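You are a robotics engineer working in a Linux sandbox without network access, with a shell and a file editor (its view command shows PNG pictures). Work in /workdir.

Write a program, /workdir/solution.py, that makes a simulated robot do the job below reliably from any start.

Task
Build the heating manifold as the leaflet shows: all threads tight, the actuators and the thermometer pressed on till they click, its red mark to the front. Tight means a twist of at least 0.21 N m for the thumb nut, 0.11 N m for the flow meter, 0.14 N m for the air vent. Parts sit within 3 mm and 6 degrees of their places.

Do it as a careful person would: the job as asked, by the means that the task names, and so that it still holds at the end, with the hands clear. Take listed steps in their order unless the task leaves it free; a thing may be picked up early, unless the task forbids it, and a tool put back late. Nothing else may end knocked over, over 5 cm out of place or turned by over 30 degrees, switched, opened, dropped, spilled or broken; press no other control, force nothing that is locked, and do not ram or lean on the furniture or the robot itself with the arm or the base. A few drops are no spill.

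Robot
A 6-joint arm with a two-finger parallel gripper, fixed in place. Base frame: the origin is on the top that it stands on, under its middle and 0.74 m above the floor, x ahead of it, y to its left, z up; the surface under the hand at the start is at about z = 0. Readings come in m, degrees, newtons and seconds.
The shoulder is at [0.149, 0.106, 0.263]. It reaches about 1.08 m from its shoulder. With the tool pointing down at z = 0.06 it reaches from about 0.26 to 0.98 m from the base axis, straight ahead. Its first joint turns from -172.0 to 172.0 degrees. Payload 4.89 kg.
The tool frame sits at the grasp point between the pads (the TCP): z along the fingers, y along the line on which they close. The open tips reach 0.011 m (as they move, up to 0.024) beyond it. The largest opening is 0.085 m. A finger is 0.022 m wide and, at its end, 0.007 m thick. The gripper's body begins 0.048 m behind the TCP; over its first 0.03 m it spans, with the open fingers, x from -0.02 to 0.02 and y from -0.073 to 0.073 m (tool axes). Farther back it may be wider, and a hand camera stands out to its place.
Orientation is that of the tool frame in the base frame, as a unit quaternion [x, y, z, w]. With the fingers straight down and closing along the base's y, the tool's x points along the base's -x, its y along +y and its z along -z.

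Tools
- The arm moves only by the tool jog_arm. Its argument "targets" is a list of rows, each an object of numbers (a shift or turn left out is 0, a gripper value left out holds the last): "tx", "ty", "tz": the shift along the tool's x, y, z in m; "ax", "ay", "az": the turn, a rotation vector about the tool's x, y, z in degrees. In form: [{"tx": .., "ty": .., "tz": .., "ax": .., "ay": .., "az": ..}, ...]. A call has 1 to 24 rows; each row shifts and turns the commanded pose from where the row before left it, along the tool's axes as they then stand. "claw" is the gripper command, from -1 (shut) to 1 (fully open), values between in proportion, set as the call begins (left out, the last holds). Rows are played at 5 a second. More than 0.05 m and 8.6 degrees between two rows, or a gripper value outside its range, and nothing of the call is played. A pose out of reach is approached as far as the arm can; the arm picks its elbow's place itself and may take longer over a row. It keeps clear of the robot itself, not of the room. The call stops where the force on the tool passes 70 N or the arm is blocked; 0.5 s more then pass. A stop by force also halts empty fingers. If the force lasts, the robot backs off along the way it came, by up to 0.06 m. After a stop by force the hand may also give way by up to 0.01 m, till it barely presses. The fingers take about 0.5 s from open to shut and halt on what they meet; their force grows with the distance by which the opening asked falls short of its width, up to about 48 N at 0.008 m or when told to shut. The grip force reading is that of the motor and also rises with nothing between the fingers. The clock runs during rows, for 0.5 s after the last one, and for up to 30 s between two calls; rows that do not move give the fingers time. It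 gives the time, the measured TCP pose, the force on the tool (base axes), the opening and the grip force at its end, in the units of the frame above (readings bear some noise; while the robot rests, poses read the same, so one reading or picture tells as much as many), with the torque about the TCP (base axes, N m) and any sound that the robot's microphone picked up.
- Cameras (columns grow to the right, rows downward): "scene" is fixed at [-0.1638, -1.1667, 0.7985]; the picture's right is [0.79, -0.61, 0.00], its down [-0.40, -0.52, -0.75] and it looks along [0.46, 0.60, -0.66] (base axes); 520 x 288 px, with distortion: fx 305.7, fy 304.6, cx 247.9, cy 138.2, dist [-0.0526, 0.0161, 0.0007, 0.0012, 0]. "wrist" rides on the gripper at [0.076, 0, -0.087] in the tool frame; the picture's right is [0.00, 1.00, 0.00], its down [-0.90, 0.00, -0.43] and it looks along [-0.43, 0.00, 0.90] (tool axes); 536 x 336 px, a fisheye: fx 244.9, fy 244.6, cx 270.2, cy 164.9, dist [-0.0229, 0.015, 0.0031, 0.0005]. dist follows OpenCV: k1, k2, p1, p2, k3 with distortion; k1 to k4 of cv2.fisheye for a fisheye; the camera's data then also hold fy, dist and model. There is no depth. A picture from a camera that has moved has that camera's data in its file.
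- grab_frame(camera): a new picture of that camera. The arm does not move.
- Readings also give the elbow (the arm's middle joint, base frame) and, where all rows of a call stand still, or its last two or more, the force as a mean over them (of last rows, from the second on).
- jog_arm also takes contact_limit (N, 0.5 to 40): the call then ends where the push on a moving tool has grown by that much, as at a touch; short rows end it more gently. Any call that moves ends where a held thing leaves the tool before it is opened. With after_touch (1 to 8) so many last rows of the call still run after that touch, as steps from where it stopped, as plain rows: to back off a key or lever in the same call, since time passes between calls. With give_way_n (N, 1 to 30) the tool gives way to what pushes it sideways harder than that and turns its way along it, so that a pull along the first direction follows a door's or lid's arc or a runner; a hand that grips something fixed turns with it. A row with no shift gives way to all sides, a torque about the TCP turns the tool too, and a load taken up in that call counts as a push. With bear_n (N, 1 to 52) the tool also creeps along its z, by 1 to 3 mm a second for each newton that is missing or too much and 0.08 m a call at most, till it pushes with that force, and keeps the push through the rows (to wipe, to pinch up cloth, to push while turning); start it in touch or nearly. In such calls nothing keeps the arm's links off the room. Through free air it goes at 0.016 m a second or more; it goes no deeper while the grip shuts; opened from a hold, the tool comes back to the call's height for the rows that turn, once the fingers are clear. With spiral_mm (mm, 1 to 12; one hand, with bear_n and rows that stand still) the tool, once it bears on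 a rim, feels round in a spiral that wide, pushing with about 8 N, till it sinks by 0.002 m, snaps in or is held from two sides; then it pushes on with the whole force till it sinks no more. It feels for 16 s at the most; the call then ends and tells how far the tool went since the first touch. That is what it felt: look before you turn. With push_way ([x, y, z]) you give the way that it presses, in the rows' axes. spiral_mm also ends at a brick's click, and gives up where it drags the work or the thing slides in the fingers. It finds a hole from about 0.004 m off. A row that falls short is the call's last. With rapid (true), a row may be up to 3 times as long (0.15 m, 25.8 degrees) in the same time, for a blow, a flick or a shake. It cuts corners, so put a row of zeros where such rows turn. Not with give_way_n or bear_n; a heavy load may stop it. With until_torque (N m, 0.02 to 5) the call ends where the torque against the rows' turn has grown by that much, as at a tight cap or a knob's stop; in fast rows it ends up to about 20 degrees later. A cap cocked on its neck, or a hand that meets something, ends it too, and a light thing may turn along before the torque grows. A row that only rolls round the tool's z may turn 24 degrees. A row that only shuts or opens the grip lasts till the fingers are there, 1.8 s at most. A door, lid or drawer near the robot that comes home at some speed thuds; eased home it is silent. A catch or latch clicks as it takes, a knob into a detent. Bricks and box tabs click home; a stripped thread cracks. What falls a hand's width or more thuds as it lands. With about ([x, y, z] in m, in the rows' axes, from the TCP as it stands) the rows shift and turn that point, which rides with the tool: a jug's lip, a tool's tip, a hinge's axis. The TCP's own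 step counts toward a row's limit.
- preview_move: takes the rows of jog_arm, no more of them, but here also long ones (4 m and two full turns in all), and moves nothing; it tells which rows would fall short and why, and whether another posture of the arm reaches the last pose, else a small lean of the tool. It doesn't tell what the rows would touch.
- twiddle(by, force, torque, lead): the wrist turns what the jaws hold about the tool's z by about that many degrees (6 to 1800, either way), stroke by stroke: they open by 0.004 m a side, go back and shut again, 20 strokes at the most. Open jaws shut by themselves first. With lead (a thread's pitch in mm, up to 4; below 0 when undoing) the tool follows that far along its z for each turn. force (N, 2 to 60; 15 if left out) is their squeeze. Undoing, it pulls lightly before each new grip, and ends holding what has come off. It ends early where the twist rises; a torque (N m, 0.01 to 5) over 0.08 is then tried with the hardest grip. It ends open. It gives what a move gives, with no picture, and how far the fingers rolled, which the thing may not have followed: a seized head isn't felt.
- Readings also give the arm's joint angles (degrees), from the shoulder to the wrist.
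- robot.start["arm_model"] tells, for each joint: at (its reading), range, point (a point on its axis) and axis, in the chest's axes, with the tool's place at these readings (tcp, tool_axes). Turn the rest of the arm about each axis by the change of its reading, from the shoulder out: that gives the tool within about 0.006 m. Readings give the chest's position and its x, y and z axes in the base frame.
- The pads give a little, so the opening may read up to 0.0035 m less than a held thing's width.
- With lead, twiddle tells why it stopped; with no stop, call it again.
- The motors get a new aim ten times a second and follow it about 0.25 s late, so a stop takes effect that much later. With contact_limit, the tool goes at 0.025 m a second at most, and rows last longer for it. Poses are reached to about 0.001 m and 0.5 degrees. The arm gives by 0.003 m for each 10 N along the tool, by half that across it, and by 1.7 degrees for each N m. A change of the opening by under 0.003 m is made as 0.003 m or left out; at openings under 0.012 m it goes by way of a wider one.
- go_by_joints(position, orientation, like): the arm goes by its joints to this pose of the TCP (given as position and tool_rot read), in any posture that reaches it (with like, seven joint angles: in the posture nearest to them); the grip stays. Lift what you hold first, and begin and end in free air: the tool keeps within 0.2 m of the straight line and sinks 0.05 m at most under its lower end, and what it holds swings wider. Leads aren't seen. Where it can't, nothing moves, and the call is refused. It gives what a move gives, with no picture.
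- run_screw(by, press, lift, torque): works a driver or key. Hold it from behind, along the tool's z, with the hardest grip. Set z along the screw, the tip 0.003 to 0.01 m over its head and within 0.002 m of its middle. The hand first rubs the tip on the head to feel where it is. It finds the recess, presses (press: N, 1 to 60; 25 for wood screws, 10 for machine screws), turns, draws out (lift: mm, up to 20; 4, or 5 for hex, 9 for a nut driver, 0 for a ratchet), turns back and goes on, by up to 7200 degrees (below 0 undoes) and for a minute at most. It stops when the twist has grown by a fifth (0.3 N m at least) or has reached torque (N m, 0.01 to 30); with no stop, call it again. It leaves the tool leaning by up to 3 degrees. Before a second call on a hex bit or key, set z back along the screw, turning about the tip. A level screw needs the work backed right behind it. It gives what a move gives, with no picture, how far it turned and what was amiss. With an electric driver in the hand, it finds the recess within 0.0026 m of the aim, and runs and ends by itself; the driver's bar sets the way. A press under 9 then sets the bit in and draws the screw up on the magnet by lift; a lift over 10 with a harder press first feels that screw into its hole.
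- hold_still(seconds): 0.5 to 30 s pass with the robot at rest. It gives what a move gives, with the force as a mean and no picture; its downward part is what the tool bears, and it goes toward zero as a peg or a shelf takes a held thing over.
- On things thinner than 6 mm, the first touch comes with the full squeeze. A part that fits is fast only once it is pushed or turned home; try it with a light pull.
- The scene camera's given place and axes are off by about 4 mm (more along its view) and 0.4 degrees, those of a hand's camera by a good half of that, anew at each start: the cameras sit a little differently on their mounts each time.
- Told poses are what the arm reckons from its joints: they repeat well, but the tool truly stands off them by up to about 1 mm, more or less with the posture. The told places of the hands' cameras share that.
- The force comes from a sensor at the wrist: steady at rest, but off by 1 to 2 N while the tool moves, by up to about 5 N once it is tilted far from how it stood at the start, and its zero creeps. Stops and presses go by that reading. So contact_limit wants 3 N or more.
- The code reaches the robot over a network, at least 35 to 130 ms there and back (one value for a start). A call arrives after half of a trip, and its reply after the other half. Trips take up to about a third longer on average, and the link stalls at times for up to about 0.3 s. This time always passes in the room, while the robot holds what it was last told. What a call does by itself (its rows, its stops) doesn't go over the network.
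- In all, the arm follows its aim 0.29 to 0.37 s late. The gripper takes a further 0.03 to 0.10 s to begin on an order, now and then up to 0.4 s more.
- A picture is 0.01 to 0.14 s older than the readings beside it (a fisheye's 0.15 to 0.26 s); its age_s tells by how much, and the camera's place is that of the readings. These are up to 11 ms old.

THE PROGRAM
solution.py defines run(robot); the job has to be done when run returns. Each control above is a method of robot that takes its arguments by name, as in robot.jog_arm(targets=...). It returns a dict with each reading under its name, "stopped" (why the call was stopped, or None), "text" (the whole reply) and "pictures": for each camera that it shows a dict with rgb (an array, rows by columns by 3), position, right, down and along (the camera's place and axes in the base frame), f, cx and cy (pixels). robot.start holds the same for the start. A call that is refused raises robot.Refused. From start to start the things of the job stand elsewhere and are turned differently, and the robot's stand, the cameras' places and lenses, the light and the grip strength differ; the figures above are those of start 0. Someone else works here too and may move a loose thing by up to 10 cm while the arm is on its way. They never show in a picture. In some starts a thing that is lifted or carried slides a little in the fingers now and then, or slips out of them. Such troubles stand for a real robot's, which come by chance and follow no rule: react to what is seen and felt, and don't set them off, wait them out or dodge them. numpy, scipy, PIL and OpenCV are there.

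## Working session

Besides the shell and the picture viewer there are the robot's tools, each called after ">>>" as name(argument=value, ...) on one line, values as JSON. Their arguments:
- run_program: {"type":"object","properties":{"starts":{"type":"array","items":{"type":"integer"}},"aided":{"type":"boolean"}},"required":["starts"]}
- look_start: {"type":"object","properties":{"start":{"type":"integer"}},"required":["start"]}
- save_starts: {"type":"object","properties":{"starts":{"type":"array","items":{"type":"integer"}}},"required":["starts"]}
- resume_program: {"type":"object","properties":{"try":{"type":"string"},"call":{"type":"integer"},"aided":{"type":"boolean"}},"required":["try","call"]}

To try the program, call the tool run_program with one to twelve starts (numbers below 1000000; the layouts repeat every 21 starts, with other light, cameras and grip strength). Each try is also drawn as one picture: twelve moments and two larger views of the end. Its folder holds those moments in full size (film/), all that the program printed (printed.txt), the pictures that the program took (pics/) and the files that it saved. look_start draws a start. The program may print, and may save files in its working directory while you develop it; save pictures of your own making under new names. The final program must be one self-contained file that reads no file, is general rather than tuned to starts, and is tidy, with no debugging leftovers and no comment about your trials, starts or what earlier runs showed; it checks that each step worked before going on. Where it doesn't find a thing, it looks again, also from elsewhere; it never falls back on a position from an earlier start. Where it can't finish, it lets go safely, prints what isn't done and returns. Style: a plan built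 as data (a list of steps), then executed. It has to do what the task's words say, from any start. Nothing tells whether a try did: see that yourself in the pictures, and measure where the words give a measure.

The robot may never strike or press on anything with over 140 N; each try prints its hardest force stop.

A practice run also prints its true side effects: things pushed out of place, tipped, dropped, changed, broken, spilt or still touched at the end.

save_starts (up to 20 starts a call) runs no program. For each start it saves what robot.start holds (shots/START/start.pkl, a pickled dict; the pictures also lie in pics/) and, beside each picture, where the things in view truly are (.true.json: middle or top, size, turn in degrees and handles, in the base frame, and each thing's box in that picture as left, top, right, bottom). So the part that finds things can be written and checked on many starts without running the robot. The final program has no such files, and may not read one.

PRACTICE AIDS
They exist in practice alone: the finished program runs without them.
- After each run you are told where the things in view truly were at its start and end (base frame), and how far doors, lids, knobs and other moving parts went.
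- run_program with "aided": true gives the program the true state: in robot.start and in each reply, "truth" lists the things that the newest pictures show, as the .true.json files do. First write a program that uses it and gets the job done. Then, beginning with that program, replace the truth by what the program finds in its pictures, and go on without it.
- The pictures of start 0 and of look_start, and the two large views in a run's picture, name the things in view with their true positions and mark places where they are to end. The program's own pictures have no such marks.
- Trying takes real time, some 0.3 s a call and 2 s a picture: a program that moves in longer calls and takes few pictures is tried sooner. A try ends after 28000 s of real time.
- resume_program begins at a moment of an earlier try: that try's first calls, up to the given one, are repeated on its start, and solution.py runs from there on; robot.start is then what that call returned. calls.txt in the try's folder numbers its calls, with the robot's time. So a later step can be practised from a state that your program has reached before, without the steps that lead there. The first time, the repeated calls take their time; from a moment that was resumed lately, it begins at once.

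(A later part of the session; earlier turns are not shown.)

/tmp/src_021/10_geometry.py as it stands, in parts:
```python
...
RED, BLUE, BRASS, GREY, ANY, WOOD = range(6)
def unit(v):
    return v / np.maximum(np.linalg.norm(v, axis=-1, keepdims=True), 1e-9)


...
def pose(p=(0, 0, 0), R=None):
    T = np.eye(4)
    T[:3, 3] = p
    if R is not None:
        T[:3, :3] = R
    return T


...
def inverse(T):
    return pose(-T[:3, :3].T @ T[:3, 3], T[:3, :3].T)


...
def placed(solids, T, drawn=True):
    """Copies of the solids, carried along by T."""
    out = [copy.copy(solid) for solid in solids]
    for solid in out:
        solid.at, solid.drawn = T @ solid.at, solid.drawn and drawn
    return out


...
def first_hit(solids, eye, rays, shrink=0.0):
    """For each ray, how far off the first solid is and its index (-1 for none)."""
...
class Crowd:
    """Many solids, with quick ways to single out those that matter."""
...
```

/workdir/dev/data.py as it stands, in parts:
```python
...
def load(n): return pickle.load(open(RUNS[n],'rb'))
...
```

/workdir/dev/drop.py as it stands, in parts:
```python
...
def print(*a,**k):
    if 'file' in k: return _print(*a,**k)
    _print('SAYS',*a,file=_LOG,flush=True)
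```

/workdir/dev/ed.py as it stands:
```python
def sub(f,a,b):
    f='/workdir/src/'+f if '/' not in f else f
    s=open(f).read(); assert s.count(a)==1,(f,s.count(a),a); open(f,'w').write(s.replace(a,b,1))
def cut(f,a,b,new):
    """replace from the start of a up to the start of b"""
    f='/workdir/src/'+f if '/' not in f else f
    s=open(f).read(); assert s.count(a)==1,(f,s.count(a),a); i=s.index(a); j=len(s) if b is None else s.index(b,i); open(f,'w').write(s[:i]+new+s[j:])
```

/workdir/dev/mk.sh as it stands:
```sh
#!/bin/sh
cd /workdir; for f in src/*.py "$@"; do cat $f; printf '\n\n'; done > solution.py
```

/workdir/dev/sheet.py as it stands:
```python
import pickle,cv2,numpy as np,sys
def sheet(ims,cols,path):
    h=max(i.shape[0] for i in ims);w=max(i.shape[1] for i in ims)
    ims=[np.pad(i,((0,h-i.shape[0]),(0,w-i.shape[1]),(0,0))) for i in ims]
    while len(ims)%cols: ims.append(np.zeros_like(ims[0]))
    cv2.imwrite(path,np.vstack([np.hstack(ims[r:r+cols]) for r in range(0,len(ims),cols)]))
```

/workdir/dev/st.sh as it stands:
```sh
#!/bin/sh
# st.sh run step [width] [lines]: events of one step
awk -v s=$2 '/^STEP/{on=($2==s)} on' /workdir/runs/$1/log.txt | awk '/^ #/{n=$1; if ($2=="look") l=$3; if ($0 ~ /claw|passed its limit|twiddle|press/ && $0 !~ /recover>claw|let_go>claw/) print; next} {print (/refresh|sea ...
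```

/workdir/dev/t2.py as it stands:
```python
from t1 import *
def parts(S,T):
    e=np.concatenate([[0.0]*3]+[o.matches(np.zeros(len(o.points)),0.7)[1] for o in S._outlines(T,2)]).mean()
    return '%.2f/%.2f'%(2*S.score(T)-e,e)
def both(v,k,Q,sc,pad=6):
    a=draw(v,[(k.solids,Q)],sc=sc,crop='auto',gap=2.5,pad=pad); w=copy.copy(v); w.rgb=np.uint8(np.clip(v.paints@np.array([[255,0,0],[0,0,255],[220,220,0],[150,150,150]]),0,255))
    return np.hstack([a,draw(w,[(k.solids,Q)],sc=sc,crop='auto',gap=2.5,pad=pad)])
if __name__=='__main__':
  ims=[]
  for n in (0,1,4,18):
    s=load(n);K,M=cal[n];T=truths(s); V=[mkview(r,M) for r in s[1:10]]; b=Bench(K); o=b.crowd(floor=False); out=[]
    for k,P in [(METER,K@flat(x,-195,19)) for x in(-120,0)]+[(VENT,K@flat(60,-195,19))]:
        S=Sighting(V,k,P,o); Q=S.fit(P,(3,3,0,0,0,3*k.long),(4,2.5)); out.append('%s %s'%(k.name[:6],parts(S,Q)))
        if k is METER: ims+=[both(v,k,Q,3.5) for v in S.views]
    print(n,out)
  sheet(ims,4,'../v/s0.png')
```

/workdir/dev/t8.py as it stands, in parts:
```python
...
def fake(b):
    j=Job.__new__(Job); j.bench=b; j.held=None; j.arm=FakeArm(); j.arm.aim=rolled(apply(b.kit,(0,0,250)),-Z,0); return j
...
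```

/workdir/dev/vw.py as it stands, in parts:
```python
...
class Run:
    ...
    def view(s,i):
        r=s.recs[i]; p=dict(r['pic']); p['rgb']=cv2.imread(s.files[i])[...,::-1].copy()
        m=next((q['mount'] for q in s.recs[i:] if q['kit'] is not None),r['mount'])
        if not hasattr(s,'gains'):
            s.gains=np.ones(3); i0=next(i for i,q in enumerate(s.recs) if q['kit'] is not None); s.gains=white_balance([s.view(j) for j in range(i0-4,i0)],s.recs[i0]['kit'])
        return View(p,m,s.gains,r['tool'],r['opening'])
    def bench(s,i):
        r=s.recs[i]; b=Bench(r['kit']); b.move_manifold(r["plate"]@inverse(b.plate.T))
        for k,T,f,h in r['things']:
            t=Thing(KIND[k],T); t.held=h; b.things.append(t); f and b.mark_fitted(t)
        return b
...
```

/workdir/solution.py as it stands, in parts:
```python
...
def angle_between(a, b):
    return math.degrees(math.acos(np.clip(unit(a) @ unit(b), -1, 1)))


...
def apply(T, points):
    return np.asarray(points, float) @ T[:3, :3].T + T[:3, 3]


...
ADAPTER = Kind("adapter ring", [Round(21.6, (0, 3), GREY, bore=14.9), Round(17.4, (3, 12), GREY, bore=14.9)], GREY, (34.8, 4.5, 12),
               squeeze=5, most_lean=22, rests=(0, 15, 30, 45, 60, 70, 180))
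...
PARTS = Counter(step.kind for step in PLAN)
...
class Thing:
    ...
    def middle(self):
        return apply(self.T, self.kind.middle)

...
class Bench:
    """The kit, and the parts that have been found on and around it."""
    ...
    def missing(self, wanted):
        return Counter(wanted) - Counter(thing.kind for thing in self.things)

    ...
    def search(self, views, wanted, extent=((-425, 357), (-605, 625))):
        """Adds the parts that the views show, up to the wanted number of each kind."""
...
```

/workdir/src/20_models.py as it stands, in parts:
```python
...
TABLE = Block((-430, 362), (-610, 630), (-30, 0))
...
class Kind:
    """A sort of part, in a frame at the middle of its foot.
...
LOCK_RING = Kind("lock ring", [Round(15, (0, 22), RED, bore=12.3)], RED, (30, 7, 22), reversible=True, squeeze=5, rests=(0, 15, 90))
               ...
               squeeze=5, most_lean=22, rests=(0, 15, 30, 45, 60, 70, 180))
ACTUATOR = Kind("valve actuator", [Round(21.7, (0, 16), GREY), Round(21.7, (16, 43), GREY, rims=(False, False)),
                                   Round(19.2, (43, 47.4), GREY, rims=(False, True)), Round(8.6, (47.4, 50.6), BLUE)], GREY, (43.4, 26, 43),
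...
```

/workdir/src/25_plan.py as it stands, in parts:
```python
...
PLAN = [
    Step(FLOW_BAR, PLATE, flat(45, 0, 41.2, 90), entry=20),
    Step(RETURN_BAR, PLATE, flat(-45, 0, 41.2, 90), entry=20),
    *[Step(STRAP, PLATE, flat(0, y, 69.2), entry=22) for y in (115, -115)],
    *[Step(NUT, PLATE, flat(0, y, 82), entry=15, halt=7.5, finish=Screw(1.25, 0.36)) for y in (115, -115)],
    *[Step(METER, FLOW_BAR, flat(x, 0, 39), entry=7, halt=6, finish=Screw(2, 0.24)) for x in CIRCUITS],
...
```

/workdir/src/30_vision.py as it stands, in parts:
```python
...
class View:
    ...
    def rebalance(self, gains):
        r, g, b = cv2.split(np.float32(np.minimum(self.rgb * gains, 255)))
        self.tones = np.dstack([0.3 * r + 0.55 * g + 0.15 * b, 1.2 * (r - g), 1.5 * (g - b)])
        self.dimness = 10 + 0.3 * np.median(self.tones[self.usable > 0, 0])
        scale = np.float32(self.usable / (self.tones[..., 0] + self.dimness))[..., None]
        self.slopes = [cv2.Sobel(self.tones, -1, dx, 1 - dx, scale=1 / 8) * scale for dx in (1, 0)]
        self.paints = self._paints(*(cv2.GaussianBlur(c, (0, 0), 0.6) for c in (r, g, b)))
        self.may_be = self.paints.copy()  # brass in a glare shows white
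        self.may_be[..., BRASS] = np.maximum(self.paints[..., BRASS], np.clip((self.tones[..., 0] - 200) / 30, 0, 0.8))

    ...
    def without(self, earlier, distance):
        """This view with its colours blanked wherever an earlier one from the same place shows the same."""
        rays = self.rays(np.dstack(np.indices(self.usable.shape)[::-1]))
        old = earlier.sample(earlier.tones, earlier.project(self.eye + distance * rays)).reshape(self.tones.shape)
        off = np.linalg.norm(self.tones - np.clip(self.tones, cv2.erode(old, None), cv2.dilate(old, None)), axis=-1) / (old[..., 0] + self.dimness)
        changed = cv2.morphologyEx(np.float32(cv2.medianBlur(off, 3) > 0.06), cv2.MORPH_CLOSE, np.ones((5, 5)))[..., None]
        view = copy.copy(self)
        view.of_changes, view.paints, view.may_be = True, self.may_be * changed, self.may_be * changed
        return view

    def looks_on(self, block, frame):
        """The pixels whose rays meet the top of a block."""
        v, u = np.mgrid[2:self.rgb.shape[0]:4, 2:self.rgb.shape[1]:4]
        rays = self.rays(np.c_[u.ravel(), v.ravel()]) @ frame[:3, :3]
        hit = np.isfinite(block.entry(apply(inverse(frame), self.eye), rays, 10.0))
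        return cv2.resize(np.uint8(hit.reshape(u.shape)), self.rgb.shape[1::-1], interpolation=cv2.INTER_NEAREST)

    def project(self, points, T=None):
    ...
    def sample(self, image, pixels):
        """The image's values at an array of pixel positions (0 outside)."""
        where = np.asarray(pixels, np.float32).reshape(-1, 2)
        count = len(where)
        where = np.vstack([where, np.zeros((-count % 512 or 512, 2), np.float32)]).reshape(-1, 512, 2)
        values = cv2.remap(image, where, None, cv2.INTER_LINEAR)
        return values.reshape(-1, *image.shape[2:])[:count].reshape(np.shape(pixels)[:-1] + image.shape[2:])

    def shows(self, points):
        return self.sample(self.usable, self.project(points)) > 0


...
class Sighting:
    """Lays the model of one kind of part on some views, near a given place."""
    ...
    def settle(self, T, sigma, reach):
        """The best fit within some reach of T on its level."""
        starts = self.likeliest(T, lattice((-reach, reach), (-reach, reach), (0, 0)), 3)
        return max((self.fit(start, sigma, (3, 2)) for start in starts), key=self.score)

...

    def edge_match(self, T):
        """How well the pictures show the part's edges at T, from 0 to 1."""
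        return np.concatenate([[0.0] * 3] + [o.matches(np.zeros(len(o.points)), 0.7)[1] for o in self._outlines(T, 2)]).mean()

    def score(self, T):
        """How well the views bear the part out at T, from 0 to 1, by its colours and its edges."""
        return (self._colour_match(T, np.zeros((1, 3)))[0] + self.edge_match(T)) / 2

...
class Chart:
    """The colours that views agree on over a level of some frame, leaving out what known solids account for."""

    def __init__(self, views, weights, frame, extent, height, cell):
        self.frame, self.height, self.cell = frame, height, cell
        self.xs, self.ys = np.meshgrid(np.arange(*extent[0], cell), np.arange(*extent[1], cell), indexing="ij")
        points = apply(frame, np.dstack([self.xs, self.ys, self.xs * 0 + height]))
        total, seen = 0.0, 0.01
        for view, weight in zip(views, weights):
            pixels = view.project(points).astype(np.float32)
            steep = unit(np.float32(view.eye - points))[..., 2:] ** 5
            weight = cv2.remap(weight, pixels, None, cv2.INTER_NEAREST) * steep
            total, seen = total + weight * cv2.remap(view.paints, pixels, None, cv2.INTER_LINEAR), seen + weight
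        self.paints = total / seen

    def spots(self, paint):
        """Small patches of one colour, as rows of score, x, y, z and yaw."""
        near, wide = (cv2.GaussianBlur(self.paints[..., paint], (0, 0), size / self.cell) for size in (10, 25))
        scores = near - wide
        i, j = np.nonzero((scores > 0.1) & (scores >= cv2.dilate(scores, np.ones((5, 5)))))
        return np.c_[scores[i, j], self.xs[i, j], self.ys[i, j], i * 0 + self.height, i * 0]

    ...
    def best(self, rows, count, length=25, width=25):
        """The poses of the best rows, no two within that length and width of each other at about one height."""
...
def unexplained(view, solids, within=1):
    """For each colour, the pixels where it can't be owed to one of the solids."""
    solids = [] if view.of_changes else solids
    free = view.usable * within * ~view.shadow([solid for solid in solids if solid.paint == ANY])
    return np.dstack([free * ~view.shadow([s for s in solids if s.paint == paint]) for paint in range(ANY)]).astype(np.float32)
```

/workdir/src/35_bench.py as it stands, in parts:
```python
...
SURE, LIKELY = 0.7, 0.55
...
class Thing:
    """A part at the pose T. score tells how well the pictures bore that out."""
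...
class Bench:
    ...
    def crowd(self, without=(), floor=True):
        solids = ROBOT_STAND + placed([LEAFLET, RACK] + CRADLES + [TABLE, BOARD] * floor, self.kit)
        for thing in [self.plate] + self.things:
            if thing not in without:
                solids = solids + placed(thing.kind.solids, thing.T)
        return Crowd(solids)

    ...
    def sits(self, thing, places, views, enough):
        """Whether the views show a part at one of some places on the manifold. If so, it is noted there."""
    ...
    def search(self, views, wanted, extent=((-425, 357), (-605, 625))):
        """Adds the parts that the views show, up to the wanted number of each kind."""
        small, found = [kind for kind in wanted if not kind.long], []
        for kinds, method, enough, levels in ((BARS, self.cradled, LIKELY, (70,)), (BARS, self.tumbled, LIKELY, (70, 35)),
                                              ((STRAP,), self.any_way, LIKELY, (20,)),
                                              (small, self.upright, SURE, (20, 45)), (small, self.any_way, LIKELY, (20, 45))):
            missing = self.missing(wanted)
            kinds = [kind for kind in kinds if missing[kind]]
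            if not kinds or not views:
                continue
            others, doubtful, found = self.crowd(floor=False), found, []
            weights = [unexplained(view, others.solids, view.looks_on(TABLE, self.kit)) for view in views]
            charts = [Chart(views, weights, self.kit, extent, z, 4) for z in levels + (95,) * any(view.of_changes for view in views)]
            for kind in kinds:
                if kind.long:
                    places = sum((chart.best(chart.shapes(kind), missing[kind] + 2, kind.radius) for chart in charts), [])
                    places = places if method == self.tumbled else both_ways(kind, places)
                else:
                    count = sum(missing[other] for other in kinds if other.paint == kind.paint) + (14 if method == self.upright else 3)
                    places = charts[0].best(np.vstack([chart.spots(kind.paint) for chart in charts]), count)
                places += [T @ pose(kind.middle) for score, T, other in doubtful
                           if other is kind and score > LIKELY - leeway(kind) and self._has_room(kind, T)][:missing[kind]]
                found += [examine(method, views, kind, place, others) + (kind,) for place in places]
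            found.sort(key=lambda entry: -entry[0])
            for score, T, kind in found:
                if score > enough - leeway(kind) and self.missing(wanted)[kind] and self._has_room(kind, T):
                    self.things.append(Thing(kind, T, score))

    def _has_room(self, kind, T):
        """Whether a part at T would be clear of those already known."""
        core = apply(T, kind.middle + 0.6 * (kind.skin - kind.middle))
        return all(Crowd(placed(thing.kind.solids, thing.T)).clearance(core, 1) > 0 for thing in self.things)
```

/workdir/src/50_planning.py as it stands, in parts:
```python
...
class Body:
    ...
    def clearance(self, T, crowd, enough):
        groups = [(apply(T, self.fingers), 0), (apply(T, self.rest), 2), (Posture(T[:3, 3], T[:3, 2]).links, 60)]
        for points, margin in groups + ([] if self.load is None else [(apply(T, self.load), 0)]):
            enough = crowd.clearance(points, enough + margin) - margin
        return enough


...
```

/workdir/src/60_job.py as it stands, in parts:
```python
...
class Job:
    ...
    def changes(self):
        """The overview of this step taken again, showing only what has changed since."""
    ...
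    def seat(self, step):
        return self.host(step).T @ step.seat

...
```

```bash
cd /workdir; for s in 26 27; do echo == $s; dev/st.sh 025_start$s 14 260 14; done; echo == 30; dev/st.sh 025_start30 16 200 22; grep -h "left the tool" runs/02[35]*/log.txt | cut -c1-110
```

```text
== 26
STEP 14 adapter ring cpu 70
 v85 r 0.71 [89,-327,18] true-est [-0.5,0.2,-0.1] tilt 0/0
 #470 t1315 take>claw [89.3,-328,40.3] r59 l0 F [0,0,0] w34.4/18 
 took lean 0 cost 0 in hand [0.2,0,28.3]
!! it slipped out of the fingers
 v87 sits no 0.39
 v88 search 3 missing ['adapter ring'] adapte 0.68 [55,-257,18] t0 | adapte 0.68 [-150,-273,18] t0
 v89 r 0.71 [55,-257,18] true-est [-0.4,0.2,-0.1] tilt 0/0
 #495 t1348 take>claw [55.6,-257,40.6] r59 l0 F [0,1,1] w35.2/21 
 took lean 0 cost 0 in hand [-0.4,0,28.6]
 hold [-0.4,0.5,29.3] lean 1.0 true-est [0.1,0.1,0.7] tilt 1/0
 host True [-44.96,-0.02,41.2] 89.94 true-est [-1.2,0.4,-2.2] tilt 0/0
 confirm 0.66 true-est [-1.1,0.4,0.7] tilt 0/0 
== 27
STEP 14 adapter ring cpu 44
 v81 r 0.79 [91,-327,18] true-est [0.2,0.2,0.1] tilt 0/0
 #411 t1262 take>claw [88.8,-325.6,41.4] r148 l6 F [0,1,1] w34.0/19 
 took lean 6 cost 6 in hand [-0.5,0,29.5]
!! it slipped out of the fingers
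 v83 sits no 0.00
 v84 search 3 missing ['adapter ring'] adapte 0.79 [179,-366,15] t28 | adapte 0.82 [91,-328,18] t0
 v85 r 0.78 [91,-328,18] true-est [0.6,0.6,0.1] tilt 0/0
 #433 t1290 take>claw [89.2,-326.9,41.6] r149 l6 F [0,1,1] w34.0/19 
 took lean 6 cost 6 in hand [-1,0,29.6]
 hold [-1,-0.3,29.8] lean 5.0 true-est [0.2,-0.2,0.7] tilt 1/0
 host True [-45.75,1.3,41.2] 90.03 true-est [-0.1,-0.5,-2] tilt 0/0
 confirm 0.74 true-est [0.9,-0.5,0.9] tilt 0/0 
== 30
STEP 16 adapter ring cpu 50
 v80 r 0.67 [-163,-353,18] true-est [0.5,0.1,0.2] tilt 0/0
 #395 t1203 take>claw [-162.2,-353.5,40.4] r59 l0 F [-1,0,0] w34.3/20 
 took lean 0 cost 0 in hand [-0.1,0,28.4]
!! it slipped out of the fingers
 v82 sits no 0.37
 v83 search 3 missing [] adapte 0.59 [-69,-160,46] t125
 v84 r 0.55 [-51,-162,47] true-est [-5.7,-12,-20.5] tilt 98/150
 v85 r 0.45 [-51,-162,47] true-est [-5.7,-12,-20.5] tilt 98/150
 v87 r 0.55 [-51,-162,47] true-est [-5.7,-12,-20.5] tilt 98/150
 v87 sits no 0.40
 v88 search 3 missing [] adapte 0.69 [-63,-167,27] t151
!! it isn't where it was
 v89 r 0.66 [-64,-167,27] true-est [-0.3,0.7,-1.2] tilt 151/150
 v90 r 0.66 [-64,-167,27] true-est [-0.2,0.6,-0.9] tilt 150/150
 v91 r 0.67 [-64,-167,28] true-est [-0.4,0.8,-1.5] tilt 150/150
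 #440 t1281 take>claw [-62.5,-173.8,50.1] r4 l30 F [-1,1,1] w41.6/49 
 #441 t1282 take>claw [-62.6,-174,48.9] r4 l30 F [-1,1,0] w48.9/0 
!! the fingers missed it
 v92 r 0.66 [-64,-166,26] true-est [-0.1,0.5,0.4] tilt 152/150
 v93 r 0.66 [-64,-167,27] true-est [-0.1,0.6,-0.6] tilt 150/150
 v94 r 0.67 [-64,-166,28] true-est [-0.2,0.4,-1.4] tilt 151/150
 #424 t1233 insert>travel>follow [-293.7, -318.1, 102.0] r59 l0 F [-0.0, 0.0, -1.0] w30.5/0 stopped in row 5: 
 #468 t1289 insert>travel>follow [-78.4, -398.4, 186.9] r152 l12 F [-0.0, 0.0, -1.0] w35.2/0 stopped in row 4:
 #552 t1407 insert>travel>follow [-79.0, -393.8, 194.5] r151 l12 F [-0.0, 0.0, -1.0] w34.8/0 heard: thud ; sto
 #193 t458 fetch>take>follow [185.8, -260.1, 55.5] r129 l20 F [0.0, 0.0, -1.0] w20.4/0 stopped in row 3: the h
 #473 t1320 insert>travel>follow [-7.9, -76.7, 172.5] r35 l1 F [0.0, 0.0, -0.0] w28.4/0 stopped in row 15: the
 #152 t236 fetch>take>follow [116.2, -249.3, 63.2] r62 l0 F [0.0, 1.0, -0.0] w18.8/0 stopped in row 3: the hel
 #414 t1265 insert>travel>follow [83.7, -313.7, 173.7] r145 l6 F [-0.0, 0.0, 0.0] w29.6/0 heard: thud ; stoppe
 #398 t1208 insert>travel>follow [-58.4, -106.4, 133.9] r29 l0 F [-0.0, 0.0, -1.0] w29.6/0 stopped in row 13: 
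 #194 t444 insert>travel>follow [98.6, -203.9, 116.9] r9 l0 F [-0.0, 0.0, 0.0] w21.7/0 stopped in row 9: the h
 #228 t493 fetch>take>claw [111.2, -257.1, 45.9] r70 l0 F [-1.0, 1.0, 3.0] w21.3/0 stopped in row 2: the held 
```

```bash
cd /workdir/dev; export OMP_NUM_THREADS=1 OPENBLAS_NUM_THREADS=1; cat > e.py <<'EOF'
from vw import *
R=Run('025_start26'); print([(i,R.recs[i]['who']) for i in range(83,90)])
old,new=R.view(84),R.view(88); ch=new.without(old,280)
def crop(im,v,p,h=80,f=3):
    c=np.int32(v.project(p)); im=np.pad(im,((h,h),(h,h),(0,0))); return cv2.resize(im[c[1]:c[1]+2*h,c[0]:c[0]+2*h],None,fx=f,fy=f,interpolation=cv2.INTER_CUBIC)
p=np.array([328,-585,98.])
ims=[crop(v.rgb[...,::-1],v,p,60) for v in (old,new)]+[crop(np.uint8(255*ch.paints[...,[BLUE,GREY,BRASS]]),new,p,60)]+[crop(R.view(i).rgb[...,::-1],R.view(i),p,60) for i in (86,87)]
R=Run('025_start27'); p=np.array([101,-565,6.])
n=0
for i in range(2,14):
    v=R.view(i)
    if v.shows(p[None])[0] and np.linalg.norm(v.eye-p)<420 and n<2: n+=1; ims+=[crop(v.rgb[...,::-1],v,p,60),crop(np.uint8(255*v.paints[...,[BLUE,GREY,BRASS]]),v,p,60)]
sheet(ims,3,'../v/s0.png')
print([t for t in R.recs[-1]['truth'] if 'adap' in t['name']])
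EOF
python e.py
```

```text
[(83, 'confirm'), (84, 'overview>look_at'), (85, 'fetch>approach'), (86, 'recover>look_around>look_at'), (87, 'recover>look_around>look_at'), (88, 'recover>find_again>changes'), (89, 'fetch>approach')]
[{'name': 'adapter ring', 'centre': [0.107, -0.559, 0.006], 'size': [0.043, 0.043, 0.012], 'yaw': -70.0, 'tilt': 0, 'foot_top_z': [0.0, 0.012]}, {'name': 'adapter ring', 'centre': [0.275, -0.543, 0.084], 'size': [0.043, 0.043, 0.012], 'yaw': -55.0, 'tilt': 0, 'foot_top_z': [0.078, 0.09]}, {'name': 'adapter ring', 'centre': [0.275, -0.494, 0.084], 'size': [0.043, 0.043, 0.012], 'yaw': -105.0, 'tilt': 0, 'foot_top_z': [0.078, 0.09]}]
```

View /workdir/v/s0.png

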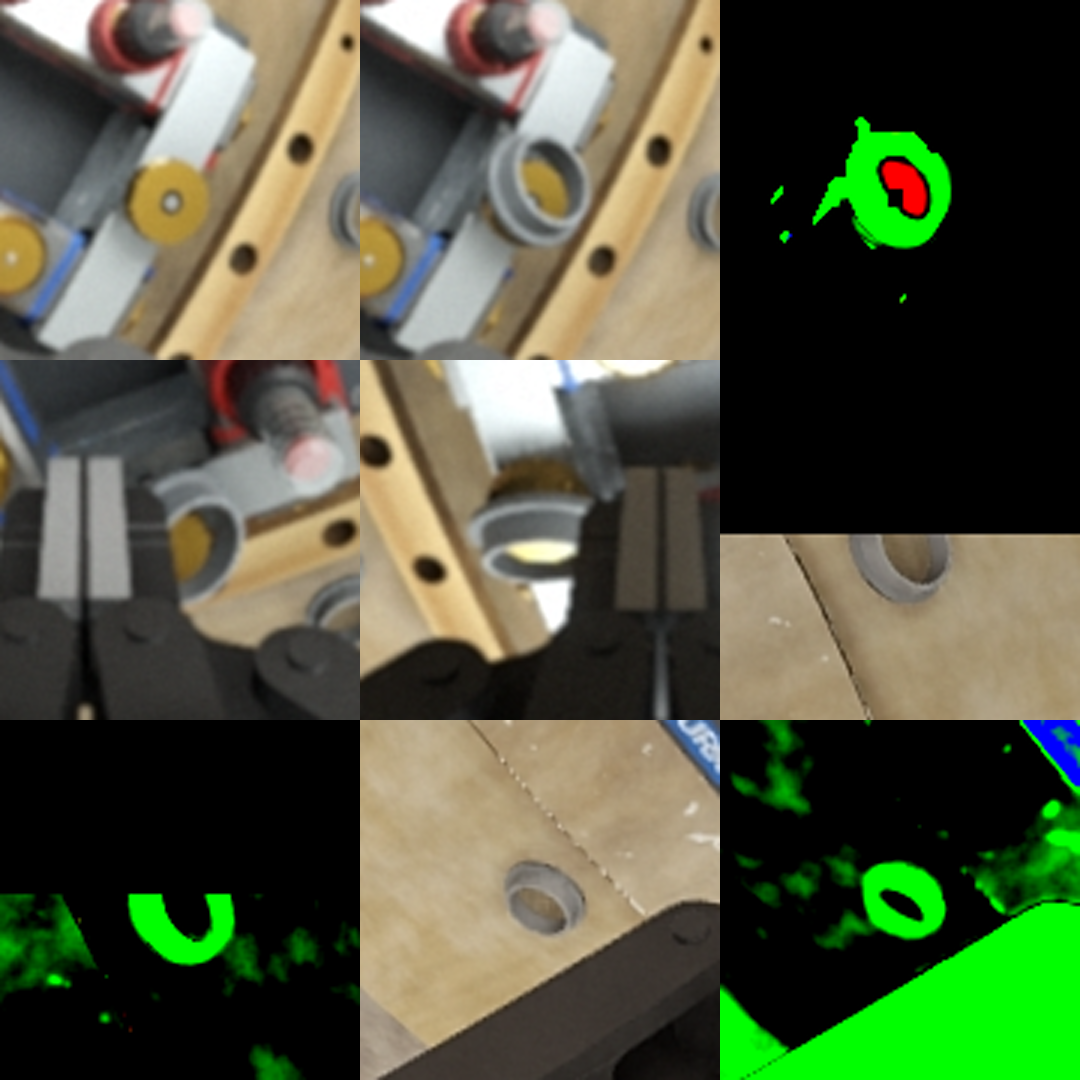

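```bash
cd /workdir/dev; export OMP_NUM_THREADS=1 OPENBLAS_NUM_THREADS=1; ./mk.sh; grep -m3 "search" ../runs/025_start27/log.txt | tr '|' '\n' | grep -i "search\|adapt"; cat > e.py <<'EOF'
from vw import *
import solution as S
ex=S.examine
def spy(method,views,kind,place,others):
    s,T=ex(method,views,kind,place,others)
    if kind is ADAPTER and np.linalg.norm((place[:3,3]-P)[:2])<60: print('  ',method.__name__,np.round(place[:3,3]-P),'->%.2f'%s,np.round(apply(T,kind.middle)-P),round(angle_between(T[:3,2],Z)))
    return s,T
S.examine=spy
R=Run('025_start27'); P=np.array([101,-565,6.]); idx=[i for i,r in enumerate(R.recs) if r['who'].startswith('survey')]; print(idx[:40])
b=Bench(R.recs[idx[0]]['kit']); vs=[R.view(i) for i in range(idx[0]-4,idx[0]+5)]; b.search(vs,PARTS); print(b.missing(PARTS))
print([(i,bool(R.view(i).shows(P[None])[0])) for i in idx[:22]])
R=Run('025_start26'); P=np.array([328,-585,98.]); b=R.bench(88); b.things=[t for t in b.things if t.fitted or t.kind is not ADAPTER or t.middle[1]>-790]; print(b.missing(PARTS))
b.search([R.view(88).without(R.view(84),280),R.view(86),R.view(87)],{ADAPTER:3},((-208,192),(-277,123)))
EOF
python e.py
```

```text
  search 9 missing ['adapter ring'] return 0.72 [6.0, 325.0, 61.0] t0 
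 adapte 0.82 [91.0, -326.0, 18.0] t0 
 adapte 0.79 [179.0, -366.0, 15.0] t28
  search 15 missing ['adapter ring'] return 0.72 [6.0, 325.0, 61.0] t0 
 adapte 0.82 [91.0, -326.0, 18.0] t0 
 adapte 0.79 [179.0, -366.0, 15.0] t28 
  search 3 missing [] thumb  0.72 [67.0, -260.0, 20.0] t0 
[6, 7, 8, 9, 10, 11, 12, 13, 14, 15, 16, 98, 99, 100, 101, 102, 103, 104, 105, 106, 107, 108, 109, 110, 111, 112, 113, 114, 115, 116, 117, 118, 119, 131, 132, 133, 134, 135, 136, 137]
Counter({<lib.Kind object at 0x7fa70ee06c50>: 1})
[(6, False), (7, False), (8, True), (9, False), (10, False), (11, False), (12, True), (13, True), (14, False), (15, False), (16, False), (98, False), (99, False), (100, True), (101, False), (102, False), (103, False), (104, True), (105, True), (106, False), (107, False), (108, False)]
Counter({<lib.Kind object at 0x7fa70ee06c50>: 1})
```

```bash
cd /workdir/dev; export OMP_NUM_THREADS=1 OPENBLAS_NUM_THREADS=1; cat lib.py | head -5; head -3 t1.py t2.py; sed -i 's/import solution as S/import lib as S/' e.py; cat >> e.py <<'EOF'
R=Run('025_start27'); P=np.array([101,-565,6.]); b=R.bench(17); print('second'); b.search([R.view(i) for i in range(2,17)],PARTS); print(b.missing(PARTS).values())
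for i in (8,12,13,2,3,4,5):
    v=R.view(i); s=Sighting([v],ADAPTER,pose((101,-565,0)),b.crowd(floor=False))
    if s.views: T=s.settle(pose((101,-565,0)),(3,3,0,0,0,0),6); print(i,np.round(v.project(P)),round(np.linalg.norm(v.eye-P)),'%.2f %.2f'%(s.score(T),s.edge_match(T)),np.round(T[:3,3]))
EOF
python e.py
```

```text
import glob,pickle,sys,time,os
for _f in sorted(glob.glob('/workdir/src/*.py')): exec(compile(open(_f).read(),_f,'exec'))
from sheet import sheet
def shots(run): return pickle.load(open(sorted(glob.glob(f'/workdir/runs/{run}*/shots.pkl'))[0],'rb'))
def mkview(r,mount=np.eye(4),gains=np.ones(3)):
==> t1.py <==
from data import *
WANT={FLOW_BAR:1,RETURN_BAR:1,STRAP:2,NUT:2,METER:3,LOCK_RING:3,VENT:1,THERMOMETER:1,ADAPTER:3,ACTUATOR:3}
def report(b,T,only_bad=True):

==> t2.py <==
from t1 import *
def parts(S,T):
    e=np.concatenate([[0.0]*3]+[o.matches(np.zeros(len(o.points)),0.7)[1] for o in S._outlines(T,2)]).mean()
[6, 7, 8, 9, 10, 11, 12, 13, 14, 15, 16, 98, 99, 100, 101, 102, 103, 104, 105, 106, 107, 108, 109, 110, 111, 112, 113, 114, 115, 116, 117, 118, 119, 131, 132, 133, 134, 135, 136, 137]
Counter({<lib.Kind object at 0x7fa8c7b06c50>: 1})
[(6, False), (7, False), (8, True), (9, False), (10, False), (11, False), (12, True), (13, True), (14, False), (15, False), (16, False), (98, False), (99, False), (100, True), (101, False), (102, False), (103, False), (104, True), (105, True), (106, False), (107, False), (108, False)]
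Counter({<lib.Kind object at 0x7fa8c7b06c50>: 1})
   upright [ -3. -18. -78.] ->0.00 [ -3. -17. -76.] 0
   upright [-7. 10. -3.] ->0.51 [-2.  2.  3.] 0
   any_way [ -3. -18. -78.] ->0.00 [ -3. -17. -76.] 0
   any_way [-7. 10. -3.] ->0.69 [1. 0. 1.] 29
second
dict_values([1])
8 [224. 160.] 360 0.67 0.61 [ 100. -564.    0.]
12 [520. 163.] 463 0.62 0.70 [ 101. -564.    0.]
13 [337. 181.] 386 0.68 0.68 [ 101. -565.    0.]
2 [427.   3.] 295 0.62 0.58 [ 101. -564.    0.]
4 [157. 241.] 366 0.67 0.57 [ 101. -564.    0.]
5 [379. 246.] 368 0.65 0.59 [ 101. -564.    0.]
```

```bash
cd /workdir/dev; export OMP_NUM_THREADS=1 OPENBLAS_NUM_THREADS=1; cat > e.py <<'EOF'
from vw import *
R=Run('025_start27'); P=np.array([101,-565,6.]); b=R.bench(17); views=[R.view(i) for i in range(2,17)]
others=b.crowd(floor=False); weights = [unexplained(view, others.solids, view.looks_on(TABLE, b.kit)) for view in views]
charts=[Chart(views, weights, b.kit, ((-425, 357), (-605, 625)), z, 4) for z in (20,45)]
rows=np.vstack([c.spots(GREY) for c in charts]); p=apply(inverse(b.kit),P); print(p)
rows=rows[np.argsort(-rows[:,0])]; print(len(rows)); print([(k,np.round(r,2).tolist()) for k,r in enumerate(rows) if np.linalg.norm(r[1:3]-p[:2])<30]); print(np.round(rows[:50:4,0],2))
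ims=[cv2.resize(np.uint8(255*np.clip(c.paints[...,[BLUE,GREY,BRASS]],0,1)),None,fx=3,fy=3) for c in charts[:1]]
for T in charts[0].best(rows,15): q=apply(inverse(b.kit),T[:3,3]); cv2.circle(ims[0],(int((q[1]+605)*.75),int((q[0]+425)*.75)),12,(255,255,255),1)
cv2.circle(ims[0],(int((p[1]+605)*.75),int((p[0]+425)*.75)),25,(0,0,255),1)
sheet(ims,1,'../v/s0.png')
EOF
python e.py
```

```text
[-218.67804793  -45.71999613    6.08334676]
117
[(59, [0.18, -201.0, -37.0, 20.0, 0.0]), (83, [0.14, -197.0, -29.0, 45.0, 0.0])]
[0.4  0.34 0.31 0.28 0.27 0.26 0.25 0.24 0.23 0.23 0.22 0.22 0.21]
```

View /workdir/v/s0.png

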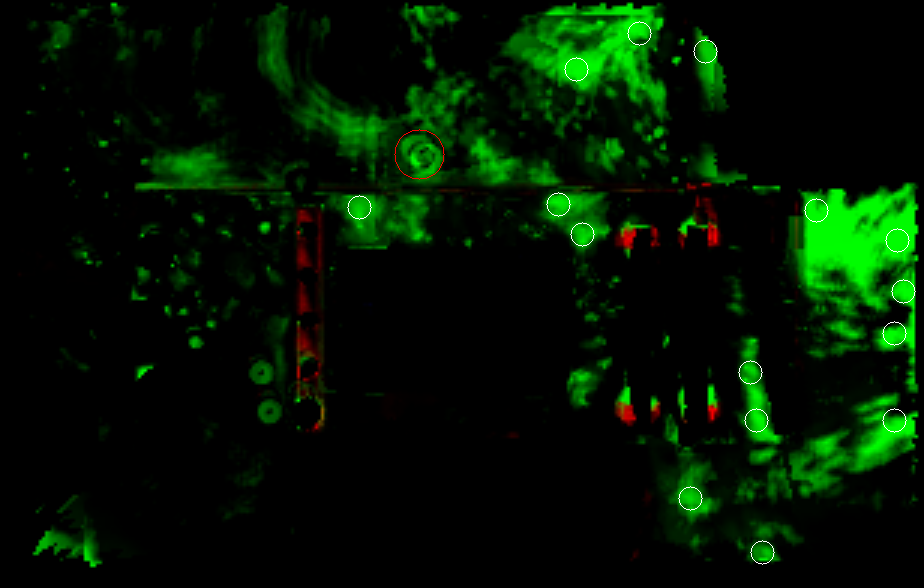

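```bash
cd /workdir/dev; export OMP_NUM_THREADS=1 OPENBLAS_NUM_THREADS=1; cat > t16.py <<'EOF'
from vw import *
def runs():
    for d in sorted(glob.glob('/workdir/runs/0[12]*/views.pkl')):
        n=d.split('/')[-2]
        if n[:3] not in ('016','019','023','025'): continue
        try: R=Run(n)
        except Exception: continue
        i=next((i for i,r in enumerate(R.recs) if r.get('step')==0),None)
        if i: yield n,R,i
def sharp(v,th,k):
    e=np.sqrt((v.slopes[0]**2+v.slopes[1]**2).sum(-1)); return np.clip(cv2.dilate(e,np.ones((k,k)))/th-0.5,0,1)[...,None]
if __name__=='__main__':
  res={}
  for n,R,i in list(runs())[int(sys.argv[1])::2]:
    b=R.bench(i); small=[t for t in b.things if not t.kind.long]
    if n=='025_start27': small.append(Thing(ADAPTER,pose((101,-565,0))))
    b.things=[t for t in b.things if t.kind.long]; i0=next(k for k,r in enumerate(R.recs) if r['who'].startswith('survey')); views=[R.view(k) for k in range(i0-4,i0+5)]
    others=b.crowd(floor=False); weights=[unexplained(v,others.solids,v.looks_on(TABLE,b.kit)) for v in views]; P=[v.paints for v in views]
    pts=np.array([t.middle for t in small])
    for name,th,k,levels in (('old',0,0,(20,45)),('low',0,0,(8,20,45)),('s.04/7',.04,7,(8,20,45)),('s.06/9',.06,9,(8,20,45)),('s.04/11',.04,11,(8,20,45)),('s.025/7',.025,7,(8,20,45))):
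        for v,p in zip(views,P): v.paints=p*sharp(v,th,k) if th else p
        charts=[Chart(views,weights,b.kit,((-425,357),(-605,625)),z,4) for z in levels]
        for paint in (RED,BRASS,GREY):
            pl=np.array([T[:3,3] for T in charts[0].best(np.vstack([c.spots(paint) for c in charts]),200)]); d=np.linalg.norm((pl[:,None]-pts)[...,:2],axis=-1); false=d.min(1)>30
            for j,t in enumerate(small):
                if t.kind.paint==paint:
                    hit=np.flatnonzero(d[:,j]<20); res.setdefault(name,[]).append((t.kind.name,int(false[:hit[0]].sum()) if len(hit) else 999,n))
  pickle.dump(res,open('/tmp/res%s.pkl'%sys.argv[1],'wb'))
EOF
cat > t16r.py <<'EOF'
import pickle,collections
a,b=(pickle.load(open('/tmp/res%d.pkl'%k,'rb')) for k in (0,1))
for name in a:
    L=a[name]+b[name]; print(name,len(L))
    for k in sorted({l[0] for l in L}):
        r=sorted((l[1] for l in L if l[0]==k),reverse=True)
        if r[0]>1: print('   ',k,r[:12])
EOF
(timeout 560 python t16.py 0 & timeout 560 python t16.py 1; wait); python t16r.py
```

```text
old 528
    adapter ring [999, 999, 999, 999, 30, 10, 9, 9, 8, 8, 8, 7]
    flow meter [12, 11, 10, 9, 9, 8, 8, 8, 7, 6, 5, 5]
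    valve actuator [999, 999, 3, 3, 3, 2, 2, 2, 1, 1, 1, 1]
low 528
    adapter ring [25, 13, 11, 10, 9, 9, 9, 7, 7, 7, 6, 6]
    flow meter [15, 14, 14, 13, 11, 11, 10, 9, 9, 9, 8, 8]
    valve actuator [999, 4, 4, 3, 3, 2, 2, 2, 2, 1, 1, 1]
s.04/7 528
    adapter ring [7, 5, 5, 4, 4, 4, 4, 3, 3, 3, 3, 3]
    flow meter [10, 10, 10, 10, 9, 6, 6, 6, 6, 6, 5, 5]
    valve actuator [999, 2, 2, 2, 2, 2, 2, 1, 1, 1, 1, 1]
s.06/9 528
    adapter ring [999, 5, 5, 4, 4, 4, 4, 4, 3, 3, 3, 3]
    flow meter [7, 6, 6, 6, 6, 6, 6, 5, 5, 5, 5, 5]
    valve actuator [999, 3, 3, 2, 2, 2, 2, 2, 2, 1, 1, 1]
s.04/11 528
    adapter ring [9, 6, 6, 5, 5, 4, 4, 4, 4, 4, 3, 3]
    flow meter [11, 10, 10, 10, 10, 6, 6, 5, 5, 5, 5, 5]
    valve actuator [999, 2, 1, 1, 1, 1, 1, 1, 1, 1, 1, 1]
s.025/7 528
    adapter ring [8, 7, 6, 6, 6, 5, 5, 4, 4, 4, 4, 3]
    flow meter [11, 11, 11, 10, 10, 8, 7, 7, 6, 6, 6, 5]
    valve actuator [999, 4, 1, 1, 1, 1, 1, 1, 1, 1, 1, 1]
```

```bash
cd /workdir/dev; export OMP_NUM_THREADS=1 OPENBLAS_NUM_THREADS=1; python - <<'EOF'
from ed import *
sub('30_vision.py','''        self.may_be = self.paints.copy()''','''        steepest = cv2.dilate(np.linalg.norm(np.dstack(self.slopes), axis=-1), np.ones((7, 7)))
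        self.crisp = np.clip(steepest / 0.04 - 0.5, 0, 1)[..., None]  # a glare on the wood is grey too, but has no edges
        self.may_be = self.paints.copy()''')
sub('30_vision.py','''    """The colours that views agree on over a level of some frame, leaving out what known solids account for."""

    def __init__(self, views, weights, frame, extent, height, cell):''','''    """The colours that views agree on over a level of some frame; with crisp, only those near an edge."""

    def __init__(self, views, weights, frame, extent, height, cell, crisp=False):''')
sub('30_vision.py','''            total, seen = total + weight * cv2.remap(view.paints, pixels, None, cv2.INTER_LINEAR), seen + weight
''','''            paints = cv2.remap(view.paints * view.crisp if crisp else view.paints, pixels, None, cv2.INTER_LINEAR)
            total, seen = total + weight * paints, seen + weight
''')
sub('35_bench.py',"(small, self.upright, SURE, (20, 45)), (small, self.any_way, LIKELY, (20, 45))):","(small, self.upright, SURE, (8, 20, 45)), (small, self.any_way, LIKELY, (8, 20, 45))):")
sub('35_bench.py',"            charts = [Chart(views, weights, self.kit, extent, z, 4) for z in levels + (95,) * any(view.of_changes for view in views)]\n",
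"            levels += (70, 95) * any(view.of_changes for view in views)\n            charts = [Chart(views, weights, self.kit, extent, z, 4, crisp=not kinds[0].long) for z in dict.fromkeys(levels)]\n")
sub('35_bench.py',"(14 if method == self.upright else 3)","(14 if method == self.upright else 7)")
cut('35_bench.py','''        """Whether a part at T would be clear of those already known."""''',None,'''        """Whether a part at T would be clear of those already known. A ring may hang over a fitted part."""
        core = apply(T, kind.middle + 0.6 * (kind.skin - kind.middle))
        for thing in self.things:
            crowd = Crowd(placed(thing.kind.solids, thing.T))
            hangs = kind in RINGS and thing.fitted and thing.kind is not kind and crowd.clearance(apply(T, kind.skin), 0) > -3
            if not hangs and crowd.clearance(core, 1) < 0:
                return False
        return True
''')
sub('20_models.py',"ACTUATOR = Kind(","RINGS = (LOCK_RING, ADAPTER)\nACTUATOR = Kind(")
EOF
cat > e.py <<'EOF'
from vw import *
from t8 import fake
from t16 import runs
res={}
for n,R,i in [r for r in runs() if r[0][:3] in ('023','025')][int(sys.argv[1])::2]:
    ov={}; cf={}
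    for k,r in enumerate(R.recs):
        if r['who']=='overview>look_at': ov.setdefault(r['step'],k)
        if r['who']=='confirm': cf[r['step']]=k
    for s in range(18):
        if s+1 not in ov or s not in ov or (s==2 and n[-2:] in('24','25','30')): continue
        b=R.bench(ov[s+1]); j=fake(b); new=R.view(ov[s+1]); ch=new.without(R.view(ov[s]),280)
        th=b.built[-1] if False else min((t for t in b.things if t.fitted),key=lambda t:np.linalg.norm((t.T-j.seat(PLAN[s]))[:3,3])+1e3*(t.kind is not PLAN[s].kind))
        def sc(th,T,v): 
            T0=th.T; b.sits(th,[T],[v],2); return th.score
        res.setdefault(th.kind.name,{}).setdefault('true ch',[]).append(sc(th,th.T,ch))
        res[th.kind.name].setdefault('true plain',[]).append(sc(th,th.T,new))
        if s<1: continue
        st=PLAN[s+1]; t2=Thing(st.kind,j.seat(st)); same=new.without(new,280); d=res.setdefault(st.kind.name,{})
        d.setdefault('empty ch',[]).append(sc(t2,t2.T,same)); d.setdefault('empty plain',[]).append(sc(t2,t2.T,new))
pickle.dump(res,open('/tmp/res%s.pkl'%sys.argv[1],'wb'))
EOF
(timeout 560 python e.py 0 & timeout 560 python e.py 1; wait); python - <<'EOF'
import pickle,numpy as np
a,b=(pickle.load(open('/tmp/res%d.pkl'%k,'rb')) for k in (0,1))
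for k in a: print('%-15s'%k,' | '.join('%s %s'%(m,np.round(np.percentile(a[k][m]+b[k][m],(0,10,50) if m[0]=='t' else (50,90,100)),2)) for m in sorted(a[k])))
EOF
```

```text
flow bar        true ch [0.58 0.59 0.63] | true plain [0.6  0.61 0.65]
return bar      true ch [0.58 0.59 0.66] | true plain [0.57 0.59 0.66]
clamp strap     empty ch [0.13 0.15 0.17] | empty plain [0.55 0.59 0.6 ] | true ch [0.53 0.58 0.68] | true plain [0.72 0.76 0.81]
thumb nut       empty ch [0.08 0.12 0.14] | empty plain [0.18 0.29 0.36] | true ch [0.6  0.76 0.8 ] | true plain [0.6  0.76 0.8 ]
flow meter      empty ch [0.13 0.17 0.24] | empty plain [0.47 0.53 0.55] | true ch [0.56 0.59 0.63] | true plain [0.55 0.6  0.65]
lock ring       empty ch [0.1  0.15 0.19] | empty plain [0.11 0.17 0.21] | true ch [0.3  0.39 0.52] | true plain [0.3  0.4  0.52]
air vent        empty ch [0.15 0.17 0.18] | empty plain [0.25 0.29 0.32] | true ch [0.66 0.68 0.73] | true plain [0.68 0.69 0.74]
thermometer     empty ch [0.13 0.16 0.17] | empty plain [0.45 0.5  0.51] | true ch [0.35 0.37 0.53] | true plain [0.57 0.58 0.63]
adapter ring    empty ch [0.18 0.24 0.29] | empty plain [0.46 0.52 0.54] | true ch [0.38 0.43 0.56] | true plain [0.46 0.54 0.62]
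valve actuator  empty ch [0.21 0.28 0.3 ] | empty plain [0.41 0.44 0.46] | true ch [0.7  0.72 0.74] | true plain [0.66 0.71 0.74]
```

```bash
cd /workdir/dev; export OMP_NUM_THREADS=1 OPENBLAS_NUM_THREADS=1; python - <<'EOF'
from ed import *
sub('30_vision.py','''    def edge_match(self, T):''','''    def changed_share(self, T):
        """How much of what should show of the part at T has changed, in a view of changes."""
        view, points = self.views[0], apply(T, self.kind.probes)
        rays = unit(points - view.eye)
        depth, index = first_hit(self.kind.solids, apply(inverse(T), view.eye), rays @ T[:3, :3], 0.8)
        shows = (index >= 0) & (first_hit(self.covers[0], view.eye, rays)[0] >= depth - 4) & view.shows(points)
        return view.sample(view.changed, view.project(points[shows])).sum() / (shows.sum() + 1)

    def edge_match(self, T):''')
sub('30_vision.py',"        changed = cv2.morphologyEx(np.float32(cv2.medianBlur(off, 3) > 0.06), cv2.MORPH_CLOSE, np.ones((5, 5)))[..., None]\n        view = copy.copy(self)\n        view.of_changes, view.paints, view.may_be = True, self.may_be * changed, self.may_be * changed\n",
"        view = copy.copy(self)\n        view.of_changes, view.changed = True, cv2.morphologyEx(np.float32(cv2.medianBlur(off, 3) > 0.06), cv2.MORPH_CLOSE, np.ones((5, 5)))\n        view.paints = view.may_be = self.may_be * view.changed[..., None]\n")
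EOF
cat > e.py <<'EOF'
from vw import *
from t8 import fake
from t16 import runs
res={}
for n,R,i in [r for r in runs() if r[0][:3] in ('023','025')][int(sys.argv[1])::2]:
    ov={}; cf={}
    for k,r in enumerate(R.recs):
        if r['who']=='overview>look_at': ov.setdefault(r['step'],k)
    for s in range(19):
        if s+1 not in ov or s not in ov: continue
        b=R.bench(ov[s+1]); j=fake(b); new=R.view(ov[s+1]); old=R.view(ov[s]); ch=new.without(old,280)
        th=min((t for t in b.things if t.fitted),key=lambda t:np.linalg.norm((t.T-j.seat(PLAN[s]))[:3,3])+1e3*(t.kind is not PLAN[s].kind))
        def sc(th): return Sighting([ch],th.kind,th.T,b.crowd(without=[th],floor=False)).changed_share(th.T)
        res.setdefault(th.kind.name,{}).setdefault('true' if not (s==2 and n[-2:] in('24','25','30')) else 'xabsent',[]).append(sc(th))
        if sc(th)<0.35: print(n,s,'%.2f'%sc(th),np.round((new.T-old.T)[:3,3],1))
        st=PLAN[s+1]; res.setdefault(st.kind.name,{}).setdefault('empty',[]).append(sc(Thing(st.kind,j.seat(st))))
pickle.dump(res,open('/tmp/res%s.pkl'%sys.argv[1],'wb'))
EOF
(timeout 560 python e.py 0 & timeout 560 python e.py 1; wait); python - <<'EOF'
import pickle,numpy as np
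a,b=(pickle.load(open('/tmp/res%d.pkl'%k,'rb')) for k in (0,1))
for k in a: print('%-15s'%k,' | '.join('%s %s'%(m,np.round(np.percentile(a[k].get(m,[])+b[k].get(m,[]),(0,10,50) if m[0]=='t' else (50,90,100)),2)) for m in sorted({*a[k],*b[k]})))
EOF
```

```text
025_start24 2 0.00 [ 0.3  1.8 -0.7]
025_start25 2 0.00 [-0.   0.5 -0.3]
025_start30 2 0.00 [0.2 0.1 0.2]
flow bar        true [0.94 0.95 0.96]
return bar      empty [0.04 0.52 0.93] | true [0.95 0.96 0.99]
clamp strap     empty [0.26 0.67 0.76] | true [0.42 0.49 0.74] | xabsent [0. 0. 0.]
thumb nut       empty [0.   0.45 0.63] | true [0.98 0.99 0.99]
flow meter      empty [0.01 0.26 0.99] | true [0.72 0.88 0.96]
lock ring       empty [0.01 0.37 0.57] | true [0.88 0.9  0.96]
air vent        empty [0.03 0.77 0.79] | true [0.93 0.95 0.98]
thermometer     empty [0.03 0.31 0.44] | true [0.47 0.49 0.74]
adapter ring    empty [0.07 0.66 0.97] | true [0.42 0.6  0.82]
valve actuator  empty [0.03 0.36 0.91] | true [0.92 0.94 0.98]
```

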